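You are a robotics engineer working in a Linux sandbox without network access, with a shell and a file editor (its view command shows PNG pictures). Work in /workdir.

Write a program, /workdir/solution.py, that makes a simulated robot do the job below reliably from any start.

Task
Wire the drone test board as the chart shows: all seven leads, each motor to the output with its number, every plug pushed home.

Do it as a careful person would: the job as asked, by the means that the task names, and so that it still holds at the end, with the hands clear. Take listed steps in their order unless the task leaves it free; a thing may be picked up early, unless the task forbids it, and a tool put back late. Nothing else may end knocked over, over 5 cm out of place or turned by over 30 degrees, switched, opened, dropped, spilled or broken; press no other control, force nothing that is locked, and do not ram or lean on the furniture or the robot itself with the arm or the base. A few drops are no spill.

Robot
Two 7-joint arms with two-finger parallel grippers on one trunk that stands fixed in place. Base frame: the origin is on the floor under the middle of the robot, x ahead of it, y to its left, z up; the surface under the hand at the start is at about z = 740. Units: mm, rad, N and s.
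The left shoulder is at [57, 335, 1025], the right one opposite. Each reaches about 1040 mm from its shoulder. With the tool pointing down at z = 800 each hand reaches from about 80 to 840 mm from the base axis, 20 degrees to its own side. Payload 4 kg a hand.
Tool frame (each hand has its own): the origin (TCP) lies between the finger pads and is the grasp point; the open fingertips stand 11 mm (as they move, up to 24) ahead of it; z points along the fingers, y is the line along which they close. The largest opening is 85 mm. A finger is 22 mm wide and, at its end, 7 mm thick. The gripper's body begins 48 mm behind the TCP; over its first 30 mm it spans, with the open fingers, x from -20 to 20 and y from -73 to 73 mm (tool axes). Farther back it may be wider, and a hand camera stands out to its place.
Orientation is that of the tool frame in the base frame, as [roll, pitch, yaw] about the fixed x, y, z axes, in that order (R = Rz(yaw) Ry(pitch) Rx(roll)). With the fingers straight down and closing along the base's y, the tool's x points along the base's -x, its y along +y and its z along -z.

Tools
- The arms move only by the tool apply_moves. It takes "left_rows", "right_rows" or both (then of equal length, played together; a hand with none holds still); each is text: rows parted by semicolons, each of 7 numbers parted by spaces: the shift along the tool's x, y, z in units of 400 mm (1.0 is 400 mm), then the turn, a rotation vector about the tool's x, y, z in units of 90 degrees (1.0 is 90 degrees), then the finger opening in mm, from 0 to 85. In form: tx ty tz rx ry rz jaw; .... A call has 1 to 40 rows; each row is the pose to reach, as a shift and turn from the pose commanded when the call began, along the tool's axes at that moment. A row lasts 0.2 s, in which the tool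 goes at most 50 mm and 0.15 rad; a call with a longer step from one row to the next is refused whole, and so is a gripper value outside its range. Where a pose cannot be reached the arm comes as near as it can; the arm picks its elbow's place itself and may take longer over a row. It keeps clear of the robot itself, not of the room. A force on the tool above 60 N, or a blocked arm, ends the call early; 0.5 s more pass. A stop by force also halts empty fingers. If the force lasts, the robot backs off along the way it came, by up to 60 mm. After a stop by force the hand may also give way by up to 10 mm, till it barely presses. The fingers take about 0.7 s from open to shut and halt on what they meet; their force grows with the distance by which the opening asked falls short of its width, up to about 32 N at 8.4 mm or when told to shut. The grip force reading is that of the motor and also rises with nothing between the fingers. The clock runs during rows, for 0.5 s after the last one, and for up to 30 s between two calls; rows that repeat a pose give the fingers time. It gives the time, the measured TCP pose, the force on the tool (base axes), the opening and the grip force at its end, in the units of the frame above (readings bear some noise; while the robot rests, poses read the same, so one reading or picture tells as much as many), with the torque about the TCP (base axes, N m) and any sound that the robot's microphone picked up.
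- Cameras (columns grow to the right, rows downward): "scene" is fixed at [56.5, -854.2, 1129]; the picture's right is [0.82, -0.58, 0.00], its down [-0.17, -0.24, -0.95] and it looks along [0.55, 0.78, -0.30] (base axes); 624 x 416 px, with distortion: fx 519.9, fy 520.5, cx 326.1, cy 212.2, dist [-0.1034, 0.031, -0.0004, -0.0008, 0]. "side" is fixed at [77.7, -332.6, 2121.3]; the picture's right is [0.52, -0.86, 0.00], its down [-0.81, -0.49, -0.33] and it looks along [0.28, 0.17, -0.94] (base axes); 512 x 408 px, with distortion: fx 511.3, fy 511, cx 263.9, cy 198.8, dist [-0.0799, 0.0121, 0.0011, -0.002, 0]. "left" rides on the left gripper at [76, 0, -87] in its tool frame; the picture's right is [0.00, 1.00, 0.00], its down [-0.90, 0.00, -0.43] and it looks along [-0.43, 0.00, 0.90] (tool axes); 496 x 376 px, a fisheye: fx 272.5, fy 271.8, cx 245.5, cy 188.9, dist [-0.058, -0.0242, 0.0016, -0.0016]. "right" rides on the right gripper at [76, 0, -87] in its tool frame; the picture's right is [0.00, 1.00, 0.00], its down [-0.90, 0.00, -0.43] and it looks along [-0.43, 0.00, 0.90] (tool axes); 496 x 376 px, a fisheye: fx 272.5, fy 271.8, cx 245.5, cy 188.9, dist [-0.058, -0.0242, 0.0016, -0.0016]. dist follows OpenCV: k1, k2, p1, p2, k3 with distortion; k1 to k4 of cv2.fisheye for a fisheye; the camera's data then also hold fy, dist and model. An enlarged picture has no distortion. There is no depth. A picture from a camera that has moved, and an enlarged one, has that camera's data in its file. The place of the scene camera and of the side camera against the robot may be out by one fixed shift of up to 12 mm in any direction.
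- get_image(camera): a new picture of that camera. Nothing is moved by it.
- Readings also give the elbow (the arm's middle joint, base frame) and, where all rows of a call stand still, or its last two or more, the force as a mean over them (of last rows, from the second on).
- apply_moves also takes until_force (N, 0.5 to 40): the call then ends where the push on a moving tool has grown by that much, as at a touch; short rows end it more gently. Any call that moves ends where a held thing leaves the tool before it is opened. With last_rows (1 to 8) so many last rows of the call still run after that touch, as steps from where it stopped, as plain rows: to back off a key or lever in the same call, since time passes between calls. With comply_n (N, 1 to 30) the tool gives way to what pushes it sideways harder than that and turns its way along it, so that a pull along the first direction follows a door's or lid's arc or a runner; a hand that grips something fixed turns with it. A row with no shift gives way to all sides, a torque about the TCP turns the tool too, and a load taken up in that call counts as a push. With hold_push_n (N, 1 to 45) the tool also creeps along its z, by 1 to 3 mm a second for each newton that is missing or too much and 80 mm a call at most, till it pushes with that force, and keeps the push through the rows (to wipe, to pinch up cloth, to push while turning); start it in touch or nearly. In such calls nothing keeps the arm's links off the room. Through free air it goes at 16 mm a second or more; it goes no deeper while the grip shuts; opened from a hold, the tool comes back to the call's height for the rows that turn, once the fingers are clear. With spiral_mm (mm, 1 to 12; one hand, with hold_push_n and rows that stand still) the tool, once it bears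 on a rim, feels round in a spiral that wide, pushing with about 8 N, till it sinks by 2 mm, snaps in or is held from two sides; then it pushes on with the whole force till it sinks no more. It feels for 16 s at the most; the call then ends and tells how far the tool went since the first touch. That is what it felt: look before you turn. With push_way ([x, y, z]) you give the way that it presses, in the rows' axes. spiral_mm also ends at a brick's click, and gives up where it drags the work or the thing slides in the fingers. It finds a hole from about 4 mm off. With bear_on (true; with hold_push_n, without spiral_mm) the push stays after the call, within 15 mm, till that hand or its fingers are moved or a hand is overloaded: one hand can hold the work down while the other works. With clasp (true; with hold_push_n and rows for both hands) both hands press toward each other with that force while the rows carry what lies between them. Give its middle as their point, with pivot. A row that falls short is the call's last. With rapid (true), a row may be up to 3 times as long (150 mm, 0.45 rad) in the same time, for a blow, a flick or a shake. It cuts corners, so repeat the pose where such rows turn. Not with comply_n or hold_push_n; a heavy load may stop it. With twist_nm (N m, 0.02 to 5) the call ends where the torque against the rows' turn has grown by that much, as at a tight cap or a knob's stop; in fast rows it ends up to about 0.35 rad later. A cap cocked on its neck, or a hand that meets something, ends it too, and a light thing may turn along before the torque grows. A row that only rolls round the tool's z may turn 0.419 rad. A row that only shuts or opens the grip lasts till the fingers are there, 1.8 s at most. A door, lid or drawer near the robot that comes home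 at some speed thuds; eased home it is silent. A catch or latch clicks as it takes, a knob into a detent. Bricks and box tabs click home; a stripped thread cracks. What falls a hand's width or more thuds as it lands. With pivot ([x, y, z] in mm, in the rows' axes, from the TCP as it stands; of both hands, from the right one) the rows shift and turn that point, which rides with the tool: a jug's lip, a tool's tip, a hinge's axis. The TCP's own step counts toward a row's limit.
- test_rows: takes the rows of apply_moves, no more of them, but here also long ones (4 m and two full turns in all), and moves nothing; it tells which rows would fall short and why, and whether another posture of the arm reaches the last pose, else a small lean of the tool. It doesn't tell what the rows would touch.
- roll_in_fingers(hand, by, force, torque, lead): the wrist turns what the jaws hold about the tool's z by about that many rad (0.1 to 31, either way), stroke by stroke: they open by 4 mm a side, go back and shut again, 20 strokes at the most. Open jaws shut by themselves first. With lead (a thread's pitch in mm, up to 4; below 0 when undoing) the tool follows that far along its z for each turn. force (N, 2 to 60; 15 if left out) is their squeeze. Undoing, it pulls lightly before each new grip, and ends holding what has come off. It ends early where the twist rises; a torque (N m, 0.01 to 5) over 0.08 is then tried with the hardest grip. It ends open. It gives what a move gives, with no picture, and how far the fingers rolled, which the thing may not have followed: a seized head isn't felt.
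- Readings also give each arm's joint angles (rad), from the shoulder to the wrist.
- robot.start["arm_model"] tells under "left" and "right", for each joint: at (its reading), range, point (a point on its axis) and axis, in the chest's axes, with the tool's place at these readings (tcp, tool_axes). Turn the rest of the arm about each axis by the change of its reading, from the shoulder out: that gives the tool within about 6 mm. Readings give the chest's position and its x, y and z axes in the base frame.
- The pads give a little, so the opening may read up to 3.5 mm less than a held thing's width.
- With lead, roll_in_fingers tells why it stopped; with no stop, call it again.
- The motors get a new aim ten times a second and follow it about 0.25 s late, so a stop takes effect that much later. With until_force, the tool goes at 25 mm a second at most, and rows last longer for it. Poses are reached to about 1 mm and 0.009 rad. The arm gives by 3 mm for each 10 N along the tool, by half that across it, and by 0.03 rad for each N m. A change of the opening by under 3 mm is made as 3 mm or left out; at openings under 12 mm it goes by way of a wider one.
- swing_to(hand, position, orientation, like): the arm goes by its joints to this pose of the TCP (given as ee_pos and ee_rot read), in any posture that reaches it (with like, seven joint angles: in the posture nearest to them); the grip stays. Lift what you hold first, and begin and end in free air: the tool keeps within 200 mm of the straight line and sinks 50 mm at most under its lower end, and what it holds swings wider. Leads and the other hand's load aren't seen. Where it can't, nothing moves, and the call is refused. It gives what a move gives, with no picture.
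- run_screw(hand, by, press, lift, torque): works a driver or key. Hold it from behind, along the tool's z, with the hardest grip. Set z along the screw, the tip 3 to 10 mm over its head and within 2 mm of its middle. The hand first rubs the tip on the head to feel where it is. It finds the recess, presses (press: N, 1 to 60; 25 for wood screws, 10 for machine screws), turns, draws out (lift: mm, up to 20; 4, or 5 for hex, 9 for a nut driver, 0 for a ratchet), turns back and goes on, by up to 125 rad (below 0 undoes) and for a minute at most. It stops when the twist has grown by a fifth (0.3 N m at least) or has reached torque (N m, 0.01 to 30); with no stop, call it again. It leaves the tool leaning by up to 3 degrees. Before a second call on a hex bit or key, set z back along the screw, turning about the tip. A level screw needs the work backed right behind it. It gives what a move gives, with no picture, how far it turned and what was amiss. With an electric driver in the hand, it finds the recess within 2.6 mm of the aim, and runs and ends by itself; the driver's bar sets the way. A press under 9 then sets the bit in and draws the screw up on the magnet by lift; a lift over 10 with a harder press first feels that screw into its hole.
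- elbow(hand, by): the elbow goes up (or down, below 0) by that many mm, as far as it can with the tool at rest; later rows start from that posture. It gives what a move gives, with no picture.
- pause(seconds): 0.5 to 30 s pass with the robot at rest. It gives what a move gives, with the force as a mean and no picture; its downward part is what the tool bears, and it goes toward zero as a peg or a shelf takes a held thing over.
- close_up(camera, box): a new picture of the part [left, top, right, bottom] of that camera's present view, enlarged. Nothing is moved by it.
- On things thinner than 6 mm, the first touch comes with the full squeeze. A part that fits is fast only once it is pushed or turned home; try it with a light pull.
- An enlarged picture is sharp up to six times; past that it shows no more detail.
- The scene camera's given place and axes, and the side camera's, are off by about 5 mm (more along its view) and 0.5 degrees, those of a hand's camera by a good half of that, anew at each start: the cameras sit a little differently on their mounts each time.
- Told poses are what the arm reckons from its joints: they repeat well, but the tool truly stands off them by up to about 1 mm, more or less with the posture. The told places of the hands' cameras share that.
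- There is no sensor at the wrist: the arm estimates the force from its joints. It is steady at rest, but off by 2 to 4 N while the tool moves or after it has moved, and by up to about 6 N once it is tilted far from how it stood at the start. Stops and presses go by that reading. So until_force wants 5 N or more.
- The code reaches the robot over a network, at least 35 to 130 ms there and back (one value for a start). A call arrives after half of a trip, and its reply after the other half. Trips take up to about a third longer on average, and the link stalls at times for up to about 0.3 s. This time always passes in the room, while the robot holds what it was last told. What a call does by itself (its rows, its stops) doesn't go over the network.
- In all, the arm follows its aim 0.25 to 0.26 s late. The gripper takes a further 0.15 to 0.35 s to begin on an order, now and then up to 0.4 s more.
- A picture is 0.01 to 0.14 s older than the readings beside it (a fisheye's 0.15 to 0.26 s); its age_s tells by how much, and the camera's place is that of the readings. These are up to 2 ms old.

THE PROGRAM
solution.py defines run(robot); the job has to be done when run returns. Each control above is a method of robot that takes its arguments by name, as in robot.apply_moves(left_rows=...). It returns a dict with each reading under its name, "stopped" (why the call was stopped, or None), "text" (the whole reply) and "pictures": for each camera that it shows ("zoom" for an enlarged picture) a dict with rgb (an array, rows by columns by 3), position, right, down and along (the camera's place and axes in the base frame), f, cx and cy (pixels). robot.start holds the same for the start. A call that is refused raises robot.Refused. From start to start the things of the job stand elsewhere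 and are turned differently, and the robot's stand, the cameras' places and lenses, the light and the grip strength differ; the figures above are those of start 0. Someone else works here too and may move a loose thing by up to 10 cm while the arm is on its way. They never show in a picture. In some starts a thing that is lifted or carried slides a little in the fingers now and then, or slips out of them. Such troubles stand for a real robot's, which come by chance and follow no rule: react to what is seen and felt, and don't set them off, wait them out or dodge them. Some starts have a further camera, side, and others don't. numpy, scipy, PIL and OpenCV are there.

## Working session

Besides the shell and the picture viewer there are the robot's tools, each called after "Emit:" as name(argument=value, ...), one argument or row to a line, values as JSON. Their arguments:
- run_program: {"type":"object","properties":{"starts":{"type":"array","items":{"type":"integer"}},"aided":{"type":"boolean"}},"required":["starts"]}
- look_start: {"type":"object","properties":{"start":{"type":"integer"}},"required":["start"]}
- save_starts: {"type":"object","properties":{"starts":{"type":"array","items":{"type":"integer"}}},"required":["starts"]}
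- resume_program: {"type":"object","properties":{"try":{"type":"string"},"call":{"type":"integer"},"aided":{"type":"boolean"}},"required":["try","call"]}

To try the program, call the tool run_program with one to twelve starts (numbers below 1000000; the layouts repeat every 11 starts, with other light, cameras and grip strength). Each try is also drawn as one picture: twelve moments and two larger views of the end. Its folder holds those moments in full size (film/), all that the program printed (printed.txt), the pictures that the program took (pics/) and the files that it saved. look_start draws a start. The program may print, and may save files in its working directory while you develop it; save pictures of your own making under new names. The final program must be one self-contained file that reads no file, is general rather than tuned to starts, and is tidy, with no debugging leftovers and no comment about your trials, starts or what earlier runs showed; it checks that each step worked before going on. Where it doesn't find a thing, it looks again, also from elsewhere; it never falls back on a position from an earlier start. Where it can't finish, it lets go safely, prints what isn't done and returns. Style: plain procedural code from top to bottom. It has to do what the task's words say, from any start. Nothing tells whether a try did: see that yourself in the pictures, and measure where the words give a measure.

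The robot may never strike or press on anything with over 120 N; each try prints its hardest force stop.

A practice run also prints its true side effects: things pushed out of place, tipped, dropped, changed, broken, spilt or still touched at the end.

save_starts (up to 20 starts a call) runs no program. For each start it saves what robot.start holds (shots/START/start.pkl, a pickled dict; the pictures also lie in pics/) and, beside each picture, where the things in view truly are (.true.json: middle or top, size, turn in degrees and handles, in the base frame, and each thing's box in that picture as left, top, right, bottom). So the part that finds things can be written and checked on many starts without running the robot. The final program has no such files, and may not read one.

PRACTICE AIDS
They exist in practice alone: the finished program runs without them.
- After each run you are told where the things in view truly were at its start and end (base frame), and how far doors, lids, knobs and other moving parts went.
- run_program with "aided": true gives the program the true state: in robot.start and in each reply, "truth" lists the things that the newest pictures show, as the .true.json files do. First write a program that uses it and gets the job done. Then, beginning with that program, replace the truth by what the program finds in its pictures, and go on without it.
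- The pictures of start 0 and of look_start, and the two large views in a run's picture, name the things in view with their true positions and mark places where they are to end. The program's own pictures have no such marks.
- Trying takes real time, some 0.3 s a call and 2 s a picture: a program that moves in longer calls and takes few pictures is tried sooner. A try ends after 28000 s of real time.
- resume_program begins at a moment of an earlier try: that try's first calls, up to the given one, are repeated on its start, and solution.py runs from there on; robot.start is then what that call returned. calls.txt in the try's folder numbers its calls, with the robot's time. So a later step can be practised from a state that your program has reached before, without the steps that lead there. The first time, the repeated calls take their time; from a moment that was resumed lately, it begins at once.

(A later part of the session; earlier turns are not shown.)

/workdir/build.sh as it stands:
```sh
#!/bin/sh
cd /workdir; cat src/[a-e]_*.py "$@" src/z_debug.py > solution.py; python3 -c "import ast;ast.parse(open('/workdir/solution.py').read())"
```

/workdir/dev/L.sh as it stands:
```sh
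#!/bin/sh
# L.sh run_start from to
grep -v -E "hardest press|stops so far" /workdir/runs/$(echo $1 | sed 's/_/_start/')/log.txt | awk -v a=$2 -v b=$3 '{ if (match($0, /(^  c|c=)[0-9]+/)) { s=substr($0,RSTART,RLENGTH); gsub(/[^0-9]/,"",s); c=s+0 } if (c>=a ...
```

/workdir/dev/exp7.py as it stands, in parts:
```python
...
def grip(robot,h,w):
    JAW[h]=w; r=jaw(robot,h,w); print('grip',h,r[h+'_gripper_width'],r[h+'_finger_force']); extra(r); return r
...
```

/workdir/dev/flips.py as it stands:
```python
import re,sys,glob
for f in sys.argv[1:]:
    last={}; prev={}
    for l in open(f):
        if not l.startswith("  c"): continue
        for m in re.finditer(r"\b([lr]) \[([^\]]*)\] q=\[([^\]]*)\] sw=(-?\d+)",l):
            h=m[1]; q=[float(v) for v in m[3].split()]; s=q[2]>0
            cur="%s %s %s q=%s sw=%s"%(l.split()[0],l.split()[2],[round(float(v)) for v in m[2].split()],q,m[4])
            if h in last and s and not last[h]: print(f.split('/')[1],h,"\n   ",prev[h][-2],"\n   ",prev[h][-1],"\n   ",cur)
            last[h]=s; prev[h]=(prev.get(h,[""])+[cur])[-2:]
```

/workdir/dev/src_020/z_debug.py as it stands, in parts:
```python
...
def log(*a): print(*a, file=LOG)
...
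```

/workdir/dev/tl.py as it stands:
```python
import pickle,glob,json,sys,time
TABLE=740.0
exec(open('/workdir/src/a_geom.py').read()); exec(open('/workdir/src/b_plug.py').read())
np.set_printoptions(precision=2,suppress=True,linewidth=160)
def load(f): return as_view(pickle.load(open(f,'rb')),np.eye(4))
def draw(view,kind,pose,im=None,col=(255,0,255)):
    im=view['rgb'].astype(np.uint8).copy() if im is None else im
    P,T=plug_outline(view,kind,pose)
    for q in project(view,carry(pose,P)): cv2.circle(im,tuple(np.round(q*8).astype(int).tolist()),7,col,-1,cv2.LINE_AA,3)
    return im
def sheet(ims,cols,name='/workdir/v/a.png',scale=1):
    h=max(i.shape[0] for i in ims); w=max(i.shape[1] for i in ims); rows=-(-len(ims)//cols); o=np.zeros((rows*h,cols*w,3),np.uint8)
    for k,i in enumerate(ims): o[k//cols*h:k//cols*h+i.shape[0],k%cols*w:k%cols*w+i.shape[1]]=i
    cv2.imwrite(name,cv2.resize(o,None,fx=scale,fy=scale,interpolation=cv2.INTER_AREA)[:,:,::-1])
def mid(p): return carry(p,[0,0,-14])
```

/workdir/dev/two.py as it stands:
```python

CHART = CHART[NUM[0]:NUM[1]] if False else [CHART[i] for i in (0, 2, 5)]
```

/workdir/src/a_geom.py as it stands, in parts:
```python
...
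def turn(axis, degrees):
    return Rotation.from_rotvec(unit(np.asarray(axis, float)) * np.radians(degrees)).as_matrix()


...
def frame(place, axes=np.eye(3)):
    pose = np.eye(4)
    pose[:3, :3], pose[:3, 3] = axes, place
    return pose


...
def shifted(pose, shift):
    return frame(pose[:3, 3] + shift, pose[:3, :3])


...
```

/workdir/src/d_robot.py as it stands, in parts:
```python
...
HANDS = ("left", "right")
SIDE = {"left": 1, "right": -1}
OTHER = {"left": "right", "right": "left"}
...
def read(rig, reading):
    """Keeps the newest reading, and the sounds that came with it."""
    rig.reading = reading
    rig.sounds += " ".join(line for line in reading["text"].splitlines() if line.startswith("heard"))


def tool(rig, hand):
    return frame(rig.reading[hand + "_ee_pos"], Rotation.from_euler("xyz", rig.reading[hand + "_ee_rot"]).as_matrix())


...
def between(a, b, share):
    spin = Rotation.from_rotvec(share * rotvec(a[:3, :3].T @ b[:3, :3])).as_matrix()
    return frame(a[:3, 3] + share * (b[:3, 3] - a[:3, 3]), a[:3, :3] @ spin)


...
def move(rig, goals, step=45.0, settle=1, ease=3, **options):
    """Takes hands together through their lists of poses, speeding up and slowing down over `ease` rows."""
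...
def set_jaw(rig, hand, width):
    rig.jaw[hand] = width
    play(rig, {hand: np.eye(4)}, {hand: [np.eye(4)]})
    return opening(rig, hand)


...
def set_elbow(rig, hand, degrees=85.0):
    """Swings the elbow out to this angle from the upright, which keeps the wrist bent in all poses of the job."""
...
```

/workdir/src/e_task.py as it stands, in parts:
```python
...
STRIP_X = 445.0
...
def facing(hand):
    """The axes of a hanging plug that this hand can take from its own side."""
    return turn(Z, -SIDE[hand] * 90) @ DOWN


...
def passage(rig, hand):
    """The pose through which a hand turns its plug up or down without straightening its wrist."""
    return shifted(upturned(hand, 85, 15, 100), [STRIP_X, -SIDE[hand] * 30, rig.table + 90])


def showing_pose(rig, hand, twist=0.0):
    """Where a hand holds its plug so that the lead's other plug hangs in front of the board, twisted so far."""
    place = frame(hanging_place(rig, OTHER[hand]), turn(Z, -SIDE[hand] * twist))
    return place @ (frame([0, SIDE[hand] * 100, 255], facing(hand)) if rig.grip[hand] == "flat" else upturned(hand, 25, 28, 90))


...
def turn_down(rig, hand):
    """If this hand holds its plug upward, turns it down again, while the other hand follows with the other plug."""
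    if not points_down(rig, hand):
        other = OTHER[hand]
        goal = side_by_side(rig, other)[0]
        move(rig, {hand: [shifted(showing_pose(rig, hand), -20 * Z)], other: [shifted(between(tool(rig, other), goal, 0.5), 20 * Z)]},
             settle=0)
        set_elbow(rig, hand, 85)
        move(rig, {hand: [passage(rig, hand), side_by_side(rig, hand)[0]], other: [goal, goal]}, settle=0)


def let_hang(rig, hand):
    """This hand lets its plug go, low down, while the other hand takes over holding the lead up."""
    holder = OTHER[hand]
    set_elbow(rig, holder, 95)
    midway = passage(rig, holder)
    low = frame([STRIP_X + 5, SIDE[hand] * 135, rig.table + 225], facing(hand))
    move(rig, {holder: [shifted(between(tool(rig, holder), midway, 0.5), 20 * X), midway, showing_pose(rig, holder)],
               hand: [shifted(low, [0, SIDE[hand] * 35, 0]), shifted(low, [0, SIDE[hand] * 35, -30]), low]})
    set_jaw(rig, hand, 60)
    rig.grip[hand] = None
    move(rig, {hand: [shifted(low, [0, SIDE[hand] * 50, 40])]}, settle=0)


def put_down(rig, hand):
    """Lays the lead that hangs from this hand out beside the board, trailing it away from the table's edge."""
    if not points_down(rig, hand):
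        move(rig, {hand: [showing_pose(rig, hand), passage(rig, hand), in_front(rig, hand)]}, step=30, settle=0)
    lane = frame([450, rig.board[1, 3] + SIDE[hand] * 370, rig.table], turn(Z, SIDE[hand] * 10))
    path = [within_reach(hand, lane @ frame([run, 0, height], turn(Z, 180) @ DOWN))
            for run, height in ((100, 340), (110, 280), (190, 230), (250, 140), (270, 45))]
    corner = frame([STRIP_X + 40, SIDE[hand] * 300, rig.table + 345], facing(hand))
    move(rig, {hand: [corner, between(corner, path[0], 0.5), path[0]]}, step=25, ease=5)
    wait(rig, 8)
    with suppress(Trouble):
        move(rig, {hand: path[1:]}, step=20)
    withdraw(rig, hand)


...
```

```bash
cd /workdir; python3 - <<'E'
s=open('src/e_task.py').read()
old=s[s.index('def let_hang('):s.index('def put_down(')]
new='''def let_hang(rig, hand):
    """This hand lets its plug go, slanting down, while the other hand takes over holding the lead up."""
    holder = OTHER[hand]
    set_elbow(rig, holder, 97)
    midway = passage(rig, holder)
    lowering = [frame([STRIP_X + 5, SIDE[hand] * y, rig.table + z], facing(hand) @ turn(Y, -lean))
                for y, z, lean in ((170, 225, 0), (150, 185, 25), (95, 205, 45))]
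    move(rig, {holder: [shifted(between(tool(rig, holder), midway, 0.5), 20 * X), midway, showing_pose(rig, holder)],
               hand: lowering})
    set_jaw(rig, hand, 60)
    rig.grip[hand] = None
    move(rig, {hand: [lowering[-1] @ frame([0, 0, -70])]}, settle=0)


'''
s=s.replace(old,new)
s=s.replace("        set_elbow(rig, hand, 85)\n        move(rig, {hand: [passage","        set_elbow(rig, hand, 82)\n        move(rig, {hand: [passage")
open('src/e_task.py','w').write(s)
E
cat > dev/fault2.py <<'E'

# ======== fault injection (practice only): one slip per lead while both hands hold it
import inspect, random
PLAN = {}
def fault(kw):
    st = inspect.stack(0); names = [f.function for f in st]
    if "move" not in names or "plug_first" not in names or "push_in" in names: return None
    loc = st[names.index("wire_lead")].frame.f_locals; rig, pair = loc["rig"], loc["pair"]
    if "rng" not in PLAN: PLAN["rng"] = random.Random(int(rig.lens["left"]["rgb"].sum()) + SEED)
    rng = PLAN["rng"]
    if pair not in PLAN: PLAN[pair] = rng.choice(PHASES)
    PLAN[pair] -= 1
    if PLAN[pair] != -1: return None
    h = rng.choice(HANDS); n = len(kw[h + "_rows"].split(";"))
    log("FAULT in", names[names.index("move") + 1], rig.kind, rig.grip)
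    return h, rng.randrange(n // 2, max(n - 2, n // 2 + 1))
FAULT = [fault]; SEED = 0; PHASES = [0, 1, 1]
E
./build.sh dev/two.py dev/fault2.py; grep -h -B3 -A3 "left the tool\|TROUBLE" runs/020_start8/log.txt | grep -v -E "hardest press|stops so far" | cut -c1-260 | head -70
```

```text
     >> heard: thud
  c31 t=68.9 apply  r [ 589.2 -286.1  957.3] q=[ 1.3 -2.1 -1.6 -0.8] sw=71 F=[-0.1, -0.4, -0.4] w=40.0
  c32 t=70.4 apply  r [ 589.2 -286.1  957.3] q=[ 1.3 -2.1 -1.6 -0.8] sw=71 F=[0.0, -0.3, -0.4] w=0.0
t=70.4 c=32 TROUBLE injected: the held thing left the tool grip={'left': None, 'right': 'flat'} stuck=0
  c33 t=72.0 pause {'seconds': 1} 
  c34 t=73.2 apply  l [504.7 309.7 965.4] q=[ 1.6 -2.1 -1.7 -1. ] sw=77 F=[-0.5, -1.4, -0.1] w=85.3
  c35 t=74.5 apply  r [ 589.2 -286.1  957.3] q=[ 1.3 -2.1 -1.6 -0.8] sw=71 F=[-0.1, -0.4, -0.4] w=34.9
--
  c145 t=256.8 apply  l [480.1   2.4 926. ] q=[ 2.1 -1.3 -1.1  0.1] sw=88 F=[-0.4, -2.1, -0.3] w=39.6 | r [ 448.2 -142.   996.2] q=[ 1.6 -2.4 -1.5  0.4] sw=55 F=[0.9, 1.1, -0.4] w=20.9
  c146 t=257.6 apply  l [479.7   2.1 926. ] q=[ 2.1 -1.3 -1.1  0.1] sw=88 F=[0.0, -2.4, -0.1] w=39.6
  c147 t=258.9 apply  l [479.7   2.1 926. ] q=[ 2.1 -1.3 -1.1  0.1] sw=88 F=[0.0, -2.3, -0.1] w=0.0
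t=258.9 c=147 TROUBLE injected: the held thing left the tool grip={'left': 'good', 'right': 'flat'} stuck=0
  c148 t=260.5 pause {'seconds': 1} 
  c149 t=261.8 apply  l [479.7   2.2 926. ] q=[ 2.1 -1.3 -1.1  0.1] sw=88 F=[-0.1, -2.3, -0.1] w=34.9
  c150 t=263.2 apply  l [458.8  38.2 990.3] q=[ 2.1 -1.6 -1.1  0.2] sw=89 F=[-0.1, -0.2, -0.7] w=34.9
--
  c366 t=618.9 apply  r [ 547.3 -188.   864.9] q=[ 2.1 -1.4 -0.9 -1.9] sw=41 F=[0.6, -0.2, 0.2] w=39.6
  c367 t=619.7 apply  r [ 547.5 -188.5  864.9] q=[ 2.1 -1.4 -0.9 -1.9] sw=42 F=[0.6, -0.3, 0.2] w=39.6
  c368 t=621.1 apply  r [ 547.5 -188.5  864.9] q=[ 2.1 -1.4 -0.9 -1.9] sw=42 F=[0.6, -0.3, 0.3] w=0.0
t=621.1 c=368 TROUBLE injected: the held thing left the tool grip={'left': None, 'right': 'good'} stuck=0
  c369 t=622.6 pause {'seconds': 1} 
  c370 t=623.8 apply  l [505.3 310.3 965.3] q=[ 1.6 -2.  -1.7 -1. ] sw=81 F=[-1.1, -0.6, -0.4] w=34.9
  c371 t=625.1 apply  r [ 547.5 -188.5  864.9] q=[ 2.1 -1.4 -0.9 -1.9] sw=42 F=[0.7, -0.3, 0.2] w=34.9
--
n081 t=677.6 c=395 hanging red at [421.   70.  829.7] axis [ 0.76  0.09 -0.64] yaw 22 swing=0.0 score=0.35
  c396 t=680.8 apply  l [400.1 110.3 917.5] q=[ 2.3 -1.9 -0.5 -0.5] sw=53 F=[-0.4, -0.7, -0.2] w=84.8
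n082 t=680.8 c=397 second red at [430.7  97.  856.4] axis [-0.15  0.12 -0.98] yaw -146 TRUE [-1.  -6.  -3.4] tilt 21/11 share=0.31 band=0.22
t=680.8 c=397 TROUBLE the hanging plug's pose is not to be made out grip={'left': None, 'right': 'good'} stuck=0
  c398 t=686.6 pause {'seconds': 1} 
  c399 t=687.9 apply  l [385.1 138.9 989.6] q=[ 2.2 -2.2 -0.8 -0.3] sw=62 F=[-2.1, -0.1, -1.0] w=84.8
  c400 t=690.7 apply  l [505.4 309.7 966.1] q=[ 1.6 -2.4 -1.3 -0.7] sw=46 F=[-1.0, -1.0, -0.4] w=84.8
--
     >> stopped in row 11 (right hand): the arm was blocked (upper arm on something outside); the commanded pose is now the measured one
t=722.4 c=411 TROUBLE stopped in row 11 (right hand): the arm was blocked (upper arm on something outside); the commanded pose is now the measured one grip={'left': None, 'right': 'good'} stuck=1
  c412 t=723.9 pause {'seconds': 1} 
     >> the right upper arm leant on something, up to 15 N
--
     >> right hand out of reach, approached as far as the arm can: row 14 (row 14: joint 6, 7 at its end (1 is at the shoulder); short by 10.0 mm and 0.14 rad)
t=734.0 c=416 TROUBLE the right hand ended 27 mm and 24 degrees short of its goal grip={'left': None, 'right': 'good'} stuck=2
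  c417 t=735.5 pause {'seconds': 1} 
--
  c493 t=891.1 apply  l [464.   94.6 952.7] q=[ 2.  -1.9 -1.2 -0.2] sw=89 F=[-1.4, -0.4, -1.1] w=0.0 | r [464.1 -94.4 952.2] q=[ 2.  -1.9 -1.  -0.2] sw=81 F=[0.1, -0.3, -1.0] w=20.9
     >> stopped in row 17 (left hand): the held thing left the tool; the commanded pose is now the measured one
t=891.1 c=493 TROUBLE stopped in row 17 (left hand): the held thing left the tool; the commanded pose is now the measured one grip={'left': 'good', 'right': 'good'} stuck=0
  c494 t=892.7 pause {'seconds': 1} 
--
  c528 t=969.6 apply  l [449.   95.1 915.6] q=[ 1.8 -2.1 -1.2  0.5] sw=92 F=[-0.6, 0.0, -2.1] w=0.0 | r [474.2 -47.9 980.1] q=[ 2.2 -1.4 -0.8 -0.1] sw=87 F=[-0.7, 0.8, -1.8] w=20.9
     >> stopped in row 10 (left hand): the held thing left the tool; the commanded pose is now the measured one
t=969.6 c=528 TROUBLE stopped in row 10 (left hand): the held thing left the tool; the commanded pose is now the measured one grip={'left': 'good', 'right': 'good'} stuck=0
  c529 t=971.2 pause {'seconds': 1} 
--
     >> stopped in row 7 (right hand): the arm was blocked (upper arm on something outside); the commanded pose is now the measured one
t=1019.2 c=548 TROUBLE stopped in row 7 (right hand): the arm was blocked (upper arm on something outside); the commanded pose is now the measured one grip={'left': None, 'right': 'good'} stuck=0
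  c549 t=1020.8 pause {'seconds': 1} 
--
     >> stopped in row 4 (right hand): the arm was blocked (upper arm on something outside); the commanded pose is now the measured one
t=1064.2 c=569 TROUBLE stopped in row 4 (right hand): the arm was blocked (upper arm on something outside); the commanded pose is now the measured one grip={'left': None, 'right': 'good'} stuck=1
  c570 t=1065.7 pause {'seconds': 1} 
     >> the right upper arm leant on something, up to 27 N
--
     >> right hand out of reach, approached as far as the arm can: row 14 (row 14: joint 6, 7 at its end (1 is at the shoulder); short by 10.0 mm and 0.14 rad)
t=1075.4 c=574 TROUBLE the right hand ended 27 mm and 23 degrees short of its goal grip={'left': None, 'right': 'good'} stuck=2
  c575 t=1076.9 pause {'seconds': 1} 
--
n130 t=1193.4 c=629 second red at [425.5  17.5 856.6] axis [ 0.61  0.4  -0.68] yaw -34 TRUE [1.1 3.6 0.4] tilt 44/47 share=0.38 band=-0.25
t=1193.4 c=629 TROUBLE the hanging plug's pose is not to be made out grip={'left': None, 'right': 'flat'} stuck=0
  c630 t=1199.6 pause {'seconds': 1} 
--
n132 t=1218.6 c=641 hanging red at [420.   -4.  829.7] axis [ 0.18 -0.74 -0.64] yaw -4 swing=0.0 score=0.1
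t=1218.6 c=641 TROUBLE the hanging plug is not to be made out grip={'left': None, 'right': 'flat'} stuck=1
```

Emit:
run_program(
  starts=[6,9],
  aided=true,
)

```text
start 6: the program ran to its end; ended at 683 s after 367 calls; force stops 0; side effects: none; picture: runs/022_start6/film.png
truly, at the start (base frame, mm): red power lead middle [645.0, 238.0, 743.0]; yellow power plug middle [505.0, 204.0, 745.0], turned -73.0 degrees; yellow power plug middle [788.0, 257.0, 745.0], turned -86.0 degrees; red power lead middle [557.0, -303.0, 743.0]; yellow power plug middle [413.0, -304.0, 745.0], turned -90.0 degrees; yellow power plug middle [701.0, -302.0, 745.0], turned -90.0 degrees; red power lead middle [576.0, 240.0, 746.0]; yellow power plug middle [433.0, 253.0, 745.0], turned -90.0 degrees; yellow power plug middle [715.0, 205.0, 746.0], turned -109.0 degrees; red power lead middle [675.0, -354.0, 743.0]; yellow power plug middle [531.0, -340.0, 745.0], turned -95.0 degrees; yellow power plug middle [818.0, -367.0, 745.0], turned -95.0 degrees; black barrel lead middle [657.0, 305.0, 743.0]; black barrel plug middle [517.0, 273.0, 745.0], turned -77.0 degrees; black barrel plug middle [797.0, 338.0, 745.0], turned -77.0 degrees; blue network lead middle [680.0, -420.0, 744.0]
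truly, at the end (base frame, mm): red power lead middle [689.0, -133.0, 849.0]; yellow power plug middle [659.0, -106.0, 789.0], turned 90.0 degrees; yellow power plug middle [659.0, -178.0, 789.0], turned 90.0 degrees; red power lead middle [557.0, -304.0, 743.0]; yellow power plug middle [413.0, -304.0, 745.0], turned -90.0 degrees; yellow power plug middle [701.0, -312.0, 745.0], turned -96.0 degrees; red power lead middle [579.0, 265.0, 743.0]; yellow power plug middle [435.0, 254.0, 745.0], turned -85.0 degrees; yellow power plug middle [722.0, 274.0, 745.0], turned -85.0 degrees; red power lead middle [675.0, -354.0, 743.0]; yellow power plug middle [531.0, -340.0, 745.0], turned -95.0 degrees; yellow power plug middle [818.0, -367.0, 745.0], turned -95.0 degrees; black barrel lead middle [616.0, -30.0, 822.0]; black barrel plug middle [553.0, -50.0, 789.0], turned 90.0 degrees; black barrel plug middle [637.0, -50.0, 789.0], turned 90.0 degrees; blue network lead middle [680.0, -420.0, 744.0]
OUT 1 to MOTOR 1: injected: the held thing left the tool
hub 12 V to computer 12 V: injected: the held thing left the tool
hub 12 V to computer 12 V: the hanging plug's pose is not to be made out
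CAMERA to USB: injected: the held thing left the tool
CAMERA to USB: the hanging plug is not to be seen
All seven leads are plugged in.

start 9: the program ran to its end; ended at 704 s after 363 calls; force stops 0; side effects: none; picture: runs/022_start9/film.png
truly, at the start (base frame, mm): red power lead middle [564.0, 193.0, 743.0]; yellow power plug middle [420.0, 203.0, 745.0], turned -94.0 degrees; yellow power plug middle [708.0, 184.0, 745.0], turned -94.0 degrees; red power lead middle [644.0, -325.0, 743.0]; yellow power plug middle [500.0, -309.0, 745.0], turned -96.0 degrees; yellow power plug middle [787.0, -342.0, 745.0], turned -96.0 degrees; red power lead middle [634.0, 213.0, 743.0]; yellow power plug middle [490.0, 218.0, 745.0], turned -92.0 degrees; yellow power plug middle [777.0, 208.0, 745.0], turned -92.0 degrees; red power lead middle [581.0, -350.0, 743.0]; yellow power plug middle [437.0, -348.0, 745.0], turned -91.0 degrees; yellow power plug middle [725.0, -352.0, 745.0], turned -91.0 degrees; black barrel lead middle [697.0, 292.0, 743.0]; black barrel plug middle [553.0, 293.0, 745.0], turned -90.0 degrees; black barrel plug middle [840.0, 291.0, 745.0], turned -90.0 degrees; blue network lead middle [647.0, -425.0, 744.0]
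truly, at the end (base frame, mm): red power lead middle [564.0, 193.0, 743.0]; yellow power plug middle [420.0, 203.0, 745.0], turned -94.0 degrees; yellow power plug middle [708.0, 184.0, 745.0], turned -94.0 degrees; red power lead middle [644.0, -325.0, 743.0]; yellow power plug middle [500.0, -309.0, 745.0], turned -96.0 degrees; yellow power plug middle [787.0, -342.0, 745.0], turned -96.0 degrees; red power lead middle [634.0, 213.0, 743.0]; yellow power plug middle [490.0, 218.0, 745.0], turned -92.0 degrees; yellow power plug middle [777.0, 208.0, 745.0], turned -92.0 degrees; red power lead middle [689.0, -155.0, 843.0]; yellow power plug middle [659.0, -178.0, 789.0], turned 90.0 degrees; yellow power plug middle [659.0, -106.0, 789.0], turned 90.0 degrees; black barrel lead middle [615.0, -31.0, 820.0]; black barrel plug middle [553.0, -50.0, 789.0], turned 90.0 degrees; black barrel plug middle [637.0, -50.0, 789.0], turned 90.0 degrees; blue network lead middle [647.0, -425.0, 744.0]
OUT 1 to MOTOR 1: injected: the held thing left the tool
hub 12 V to computer 12 V: injected: the held thing left the tool
hub 12 V to computer 12 V: the hanging plug's pose is not to be made out
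CAMERA to USB: injected: the held thing left the tool
CAMERA to USB: the hanging plug is not to be seen
All seven leads are plugged in.
```

```bash
cd /workdir; for r in 022_6 022_9; do echo $r; dev/L.sh $r 0 999 200 | grep -E "pose away|seated|TROUBLE|FAULT|INJECT|second|hanging|wide|>>" | grep -v "heard: snap" | sed -E 's/^n([0-9]+) /n\1 /'; done; python3 dev/flips.py runs/022*/log.txt
```

```text
022_6
 c33 t=83.7 pause {'seconds': 6.0} 
n004 t=83.7 c=36 hanging red at [446.7 -5.1 817. ] axis [0. 0. -1.] yaw 90 swing=0.0 score=0.65
n005 t=89.3 c=39 wide None merit=0.26 place=[446.84 -23.47 832.35]
n006 t=89.3 c=40 second red at [447.3 -21.8 829.8] axis [-0. -0.02 -1. ] yaw 89 TRUE [1.2 1.3 -1.2] tilt 1/1 share=0.83 band=1.78
t=89.3 c=40 pose away=0.76 ahead=-0.97 aside=-0.06
 c51 t=115.6 pause {'seconds': 6.0} 
n009 t=115.6 c=54 hanging red at [429.9 3.1 897. ] axis [0. 0. -1.] yaw -90 swing=5.0 score=0.5
 c55 t=122.1 pause {'seconds': 3.6119184129778086} 
n010 t=122.1 c=58 hanging red at [429.9 10.1 897. ] axis [0. 0.42 -0.91] yaw -90 swing=0.0 score=0.5
n011 t=127.6 c=61 wide None merit=0.16 place=[431.53 33.45 917.3 ]
n012 t=127.6 c=62 second red at [432.8 29.7 914.1] axis [0.02 0.08 -1. ] yaw -94 TRUE [0.1 -0.8 1.1] tilt 5/5 share=0.87 band=1.82
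t=127.6 c=62 pose away=-4.29 ahead=-4.6 aside=-0.99
FAULT in plug_first red {'left': 'good', 'right': 'good'}
INJECT left 6
t=153.4 c=77 TROUBLE injected: the held thing left the tool grip={'left': 'good', 'right': 'good'} stuck=0
 c78 t=155.0 pause {'seconds': 1} 
 c87 t=186.5 pause {'seconds': 6.0} 
n017 t=186.5 c=90 hanging red at [467.9 36.1 896.9] axis [-0.33 0.26 -0.91] yaw -87 swing=0.0 score=0.43
n018 t=192.3 c=93 wide None merit=0.03 place=[464.77 66.06 929.91]
n019 t=192.3 c=94 second red at [467.3 61.7 921.9] axis [-0. -0.14 -0.99] yaw -77 TRUE [0.6 -0.1 0.8] tilt 8/8 share=0.89 band=1.59
t=192.3 c=94 pose away=12.97 ahead=7.72 aside=2.01
t=233.2 c=120 seated OUT 1 
t=251.7 c=134 seated MOTOR 1 
 c147 t=280.5 pause {'seconds': 6.0} 
n031 t=280.5 c=150 hanging black at [446.8 12.9 817. ] axis [0. 0. -1.] yaw 90 TRUE [-4.1 1.8 2. ] tilt 2/0 swing=0.0 score=0.52
n032 t=286.5 c=153 wide None merit=0.27 place=[446.5 17.58 811.16]
n033 t=286.5 c=154 second black at [447.1 19. 812.5] axis [-0.01 0.03 -1. ] yaw 89 TRUE [2. 2.1 -2.6] tilt 2/2 share=0.74 band=0.01
t=286.5 c=154 pose away=0.6 ahead=1.82 aside=-0.43
 c165 t=316.3 pause {'seconds': 6.0} 
n036 t=316.3 c=168 hanging black at [440. 9.1 896.9] axis [0. 0. -1.] yaw -90 swing=0.0 score=0.58
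n037 t=321.7 c=171 wide None merit=0.09 place=[439.87 34.08 914.9 ]
n038 t=321.7 c=172 second black at [441.8 28. 913.1] axis [0.08 0.04 -1. ] yaw -98 TRUE [1.8 -1.2 0.1] tilt 6/5 share=0.9 band=0.03
t=321.7 c=172 pose away=-7.54 ahead=-3.11 aside=-4.46
FAULT in plug_first black {'left': 'good', 'right': 'good'}
INJECT right 5
t=347.6 c=187 TROUBLE injected: the held thing left the tool grip={'left': 'good', 'right': 'good'} stuck=0
 c188 t=349.2 pause {'seconds': 1} 
 c197 t=379.5 pause {'seconds': 6.0} 
n043 t=379.5 c=200 hanging black at [467.7 -31.1 897. ] axis [-0.18 -0.38 -0.91] yaw -210 swing=0.0 score=0.56
n044 t=383.7 c=202 wide None merit=0.09 place=[465.13 -58.55 933.31]
n045 t=383.7 c=203 second black at [465.3 -55.9 932.2] axis [0.03 0.57 -0.82] yaw 67 share=0.35 band=-0.02
t=383.7 c=203 TROUBLE the hanging plug's pose is not to be made out grip={'left': 'good', 'right': None} stuck=0
 c204 t=389.9 pause {'seconds': 1} 
 c209 t=406.9 pause {'seconds': 6.0} 
n046 t=406.9 c=212 hanging black at [459.7 -37.9 897.1] axis [-0.36 0.68 -0.64] yaw -242 swing=0.0 score=0.57
n047 t=411.1 c=214 wide None merit=0.28 place=[465.6 -49.7 911.63]
n048 t=411.1 c=215 second black at [465. -48.8 916.4] axis [-0.07 0.03 -1. ] yaw -246 TRUE [0.2 2.3 -1.5] tilt 4/4 share=0.83 band=0.01
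t=411.1 c=215 pose away=-23.57 ahead=3.18 aside=-2.69
t=447.1 c=237 seated hub 12 V 
t=466.4 c=250 seated computer 12 V 
 c263 t=495.2 pause {'seconds': 6.0} 
n060 t=495.2 c=266 hanging white at [447.8 7.9 817. ] axis [0. 0. -1.] yaw 90 swing=0.0 score=0.71
n061 t=501.1 c=269 wide None merit=0.47 place=[447.73 7.09 817.44]
n062 t=501.1 c=270 second white at [447.3 3.4 820. ] axis [-0. 0.03 -1. ] yaw -269 share=0.96 band=-0.0
t=501.1 c=270 pose away=-0.89 ahead=1.85 aside=-0.02
 c281 t=527.4 pause {'seconds': 6.0} 
n065 t=527.4 c=284 hanging white at [439.1 72.6 950.5] axis [-0.18 -0.74 -0.64] yaw -38 swing=0.71 score=0.54
n066 t=532.8 c=287 wide None merit=0.09 place=[437.17 36.44 913.29]
n067 t=532.8 c=288 second white at [438.4 33.4 914.3] axis [0.07 0.07 -1. ] yaw -97 share=0.91 band=0.03
t=532.8 c=288 pose away=-7.27 ahead=-4.48 aside=-3.51
FAULT in plug_first white {'left': 'good', 'right': 'good'}
INJECT left 5
t=558.2 c=303 TROUBLE injected: the held thing left the tool grip={'left': 'good', 'right': 'good'} stuck=0
 c304 t=559.8 pause {'seconds': 1} 
 c313 t=592.0 pause {'seconds': 6.0} 
n072 t=592.0 c=316 hanging white at [467. 62.9 923.7] axis [0.18 -0.74 -0.64] yaw 38 swing=0.71 score=0.44
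n073 t=597.8 c=319 wide None merit=0.0 place=[495.93 31.55 953.87]
t=597.8 c=319 TROUBLE the hanging plug is not to be seen grip={'left': None, 'right': 'good'} stuck=0
 c320 t=600.6 pause {'seconds': 1} 
 c325 t=617.5 pause {'seconds': 6.0} 
n074 t=617.5 c=328 hanging white at [471.1 64.1 923.7] axis [-0.51 -0.57 -0.64] yaw -66 swing=0.0 score=0.48
n075 t=621.7 c=330 wide None merit=0.21 place=[468.06 57.69 916.81]
n076 t=621.7 c=331 second white at [468. 59.5 919.5] axis [-0.01 -0.15 -0.99] yaw -81 share=0.93 band=-0.02
t=621.7 c=331 pose away=9.23 ahead=8.38 aside=1.81
 >> the left tool went since the first touch: [-1.2, 0.7, -1.9]
 >> stopped in row 3 (left hand): it sank and bears again, or is held from two sides; the commanded pose is now the measured one
t=665.9 c=355 seated USB 
t=682.8 c=367 seated CAMERA 
022_9
 c33 t=83.6 pause {'seconds': 6.0} 
n004 t=83.6 c=36 hanging red at [444.1 6.8 817.1] axis [0. 0.42 -0.91] yaw -90 swing=0.0 score=0.7
n005 t=89.3 c=39 wide None merit=0.28 place=[444.05 27.03 833.57]
n006 t=89.3 c=40 second red at [444.7 24.6 830.8] axis [-0. 0.02 -1. ] yaw -91 TRUE [0.3 -1.7 -0.2] tilt 1/1 share=0.87 band=1.71
t=89.3 c=40 pose away=-0.78 ahead=-0.92 aside=0.1
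 c51 t=115.6 pause {'seconds': 6.0} 
n009 t=115.6 c=54 hanging red at [430.9 -8. 896.9] axis [0.18 -0.38 -0.91] yaw -268 swing=0.0 score=0.62
n010 t=121.0 c=57 wide None merit=0.19 place=[432.27 -29.81 913.6 ]
n011 t=121.0 c=58 second red at [431.8 -30.7 914.7] axis [0.02 -0.08 -1. ] yaw -265 TRUE [1.1 0.9 -0.2] tilt 5/5 share=0.84 band=1.91
t=121.0 c=58 pose away=-5.41 ahead=-4.78 aside=0.73
FAULT in plug_first red {'left': 'good', 'right': 'good'}
INJECT right 7
t=146.5 c=73 TROUBLE injected: the held thing left the tool grip={'left': 'good', 'right': 'good'} stuck=0
 c74 t=148.1 pause {'seconds': 1} 
 c83 t=178.1 pause {'seconds': 6.0} 
n016 t=178.1 c=86 hanging red at [484.9 -23. 896.9] axis [-0.18 -0.38 -0.91] yaw 88 swing=0.0 score=0.34
n017 t=183.8 c=89 wide None merit=0.05 place=[480.41 -45.37 918.18]
n018 t=183.8 c=90 second red at [479. -47. 918.5] axis [0.02 0.1 -0.99] yaw 72 TRUE [1.3 0.6 -0.6] tilt 6/6 share=0.74 band=1.77
t=183.8 c=90 pose away=17.94 ahead=5.79 aside=-0.8
 >> the left tool went since the first touch: [-2.9, 1.7, -4.0]
 >> stopped in row 3 (left hand): it sank and bears again, or is held from two sides; the commanded pose is now the measured one
t=240.8 c=119 seated OUT 1 
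 >> the right tool went since the first touch: [-2.4, -1.5, -2.6]
t=274.6 c=133 seated MOTOR 1 
 c146 t=303.2 pause {'seconds': 6.0} 
n030 t=303.2 c=149 hanging black at [445.9 16. 816.9] axis [0. 0. -1.] yaw 90 TRUE [0. 0.9 -0.1] tilt 2/0 swing=0.0 score=0.59
n031 t=308.9 c=152 wide None merit=0.31 place=[445.52 16.54 813.96]
n032 t=308.9 c=153 second black at [446.2 18.2 815.7] axis [-0.01 0.03 -1. ] yaw -269 TRUE [2.1 1.2 -1.4] tilt 2/2 share=0.75 band=0.0
t=308.9 c=153 pose away=-0.81 ahead=1.86 aside=-0.32
 c164 t=334.9 pause {'seconds': 6.0} 
n035 t=334.9 c=167 hanging black at [442.1 6.8 897.1] axis [0. 0. -1.] yaw -30 swing=0.0 score=0.61
n036 t=340.2 c=170 wide None merit=0.1 place=[441.84 28.31 912.24]
n037 t=340.2 c=171 second black at [443. 24.4 911.8] axis [0.07 0.06 -1. ] yaw -96 TRUE [1.4 -2.2 -1.3] tilt 5/5 share=0.89 band=0.03
t=340.2 c=171 pose away=-6.06 ahead=-3.76 aside=-3.84
FAULT in plug_first black {'left': 'good', 'right': 'good'}
INJECT right 12
t=362.7 c=183 TROUBLE injected: the held thing left the tool grip={'left': 'good', 'right': 'good'} stuck=0
 c184 t=364.3 pause {'seconds': 1} 
 c194 t=394.4 pause {'seconds': 6.0} 
n040 t=394.4 c=197 hanging black at [466.2 -56. 923.3] axis [0. 0.77 -0.64] yaw -222 TRUE [0.5 -2.8 11.5] tilt 4/50 swing=0.0 score=0.55
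n041 t=399.7 c=200 wide None merit=0.07 place=[468.2 -51.19 928.67]
n042 t=399.7 c=201 second black at [467.6 -53.7 932.8] axis [-0.09 -0.17 -0.98] yaw -165 share=0.3 band=0.02
t=399.7 c=201 TROUBLE the hanging plug's pose is not to be made out grip={'left': 'good', 'right': None} stuck=0
 c202 t=405.9 pause {'seconds': 1} 
 c207 t=422.7 pause {'seconds': 6.0} 
n043 t=422.7 c=210 hanging black at [458.8 -23.8 896.9] axis [0.18 -0.74 -0.64] yaw -247 swing=0.0 score=0.58
n044 t=426.8 c=212 wide None merit=0.25 place=[467.28 -44.64 913.89]
n045 t=426.8 c=213 second black at [467.2 -42.2 915.9] axis [-0.07 0.04 -1. ] yaw -244 TRUE [1.4 1.1 -2.1] tilt 5/5 share=0.81 band=0.01
t=426.8 c=213 pose away=-26.01 ahead=3.79 aside=-2.51
t=462.1 c=235 seated hub 12 V 
t=480.9 c=248 seated computer 12 V 
 c261 t=509.8 pause {'seconds': 6.0} 
n057 t=509.8 c=264 hanging white at [445.9 11. 816.9] axis [0. 0. -1.] yaw 90 swing=0.0 score=0.76
n058 t=515.5 c=267 wide None merit=0.46 place=[445.9 7.86 819.2 ]
n059 t=515.5 c=268 second white at [445.3 3.2 821.9] axis [0. 0.02 -1. ] yaw 89 share=0.92 band=-0.01
t=515.5 c=268 pose away=0.57 ahead=1.26 aside=0.05
 c279 t=541.8 pause {'seconds': 6.0} 
n062 t=541.8 c=282 hanging white at [440. 43.2 923.1] axis [-0.18 -0.74 -0.64] yaw -38 swing=0.0 score=0.5
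n063 t=547.1 c=285 wide None merit=0.07 place=[438.93 28.54 907.01]
n064 t=547.1 c=286 second white at [439.3 28.2 914. ] axis [0.08 0.05 -0.99] yaw -97 share=0.9 band=0.04
t=547.1 c=286 pose away=-7.35 ahead=-3.65 aside=-4.44
FAULT in plug_first white {'left': 'good', 'right': 'good'}
INJECT left 12
t=570.1 c=298 TROUBLE injected: the held thing left the tool grip={'left': 'good', 'right': 'good'} stuck=0
 c299 t=571.7 pause {'seconds': 1} 
 c308 t=601.8 pause {'seconds': 6.0} 
n067 t=601.8 c=311 hanging white at [476.7 81.6 949.1] axis [0.18 -0.74 -0.64] yaw 38 swing=0.0 score=0.26
n068 t=607.6 c=314 wide None merit=0.0 place=[347.8 78.36 846.59]
t=607.6 c=314 TROUBLE the hanging plug is not to be seen grip={'left': None, 'right': 'good'} stuck=0
 c315 t=610.4 pause {'seconds': 1} 
 c320 t=627.2 pause {'seconds': 6.0} 
n069 t=627.2 c=323 hanging white at [484.1 51.5 923.1] axis [-0.18 -0.38 -0.91] yaw -61 swing=0.0 score=0.6
n070 t=631.4 c=325 wide None merit=0.05 place=[483.13 49.5 927.73]
n071 t=631.4 c=326 second white at [482.4 48.9 919.5] axis [0.04 -0.14 -0.99] yaw -69 share=0.77 band=-0.03
t=631.4 c=326 pose away=21.06 ahead=8.32 aside=0.91
t=672.9 c=349 seated USB 
 >> the right tool went since the first touch: [-1.2, -0.7, -2.4]
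 >> stopped in row 3 (right hand): it sank and bears again, or is held from two sides; the commanded pose is now the measured one
t=704.1 c=363 seated CAMERA 
```

```bash
cd /workdir; cat dev/raw.py; cat dev/notes.py; python3 dev/notes.py 4 0.8 022_6:43,44,45,47,72,73,74,75 022_9:40,41,42,44,67,68,69,70
```

```text
exec(open('/workdir/dev/notes.py').read().split("if __name__")[0])
cols,scale=int(sys.argv[1]),float(sys.argv[2]); F=[]
for a in sys.argv[3:]:
    run,ns=a.split(':'); run=run.replace('_','_start')
    for n in ns.split(','): F+=glob.glob('/workdir/runs/%s/n%03d_*.pkl'%(run,int(n)))
ims=[]
for f in F:
    im=loadn(f)['view']['rgb'].astype(np.uint8).copy(); cv2.putText(im,f.split('/')[-2][:3]+f.split('/')[-2][9:]+' '+f.split('/')[-1][:-4],(4,18),0,0.6,(255,0,0),2); ims.append(im)
sheet(ims,cols,scale=scale)
exec(open('/workdir/dev/tl.py').read()); exec(open('/workdir/src/c_board.py').read())
def loadn(f):
    d=pickle.load(open(f,'rb')); d['view']['rgb']=cv2.imdecode(d['view']['rgb'],1).astype(np.float32); return d
def picture(f):
    d=loadn(f); v=d['view']; im=v['rgb'].astype(np.uint8).copy()
    if d['pose'] is not None:
        if d['kind'] in PLUGS: draw(v,d['kind'],d['pose'],im)
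        else:
            for q in project(v,carry(d['pose'],socket_outlines([d['kind']])[0])): cv2.circle(im,tuple(np.round(q*8).astype(int).tolist()),7,(0,255,255),-1,cv2.LINE_AA,3)
    cv2.putText(im,f.split('/')[-2][:3]+f.split('/')[-2][9:]+' '+f.split('/')[-1][:-4],(4,18),0,0.6,(255,0,0),2); return im
if __name__=='__main__':
    cols,scale=int(sys.argv[1]),float(sys.argv[2]); F=[]
    for a in sys.argv[3:]:
        run,ns=a.split(':'); run=run.replace('_','_start')
        for n in ns.split(','): F+=glob.glob('/workdir/runs/%s/n%03d_*.pkl'%(run,int(n)))
    sheet([picture(f) for f in F],cols,scale=scale)
```

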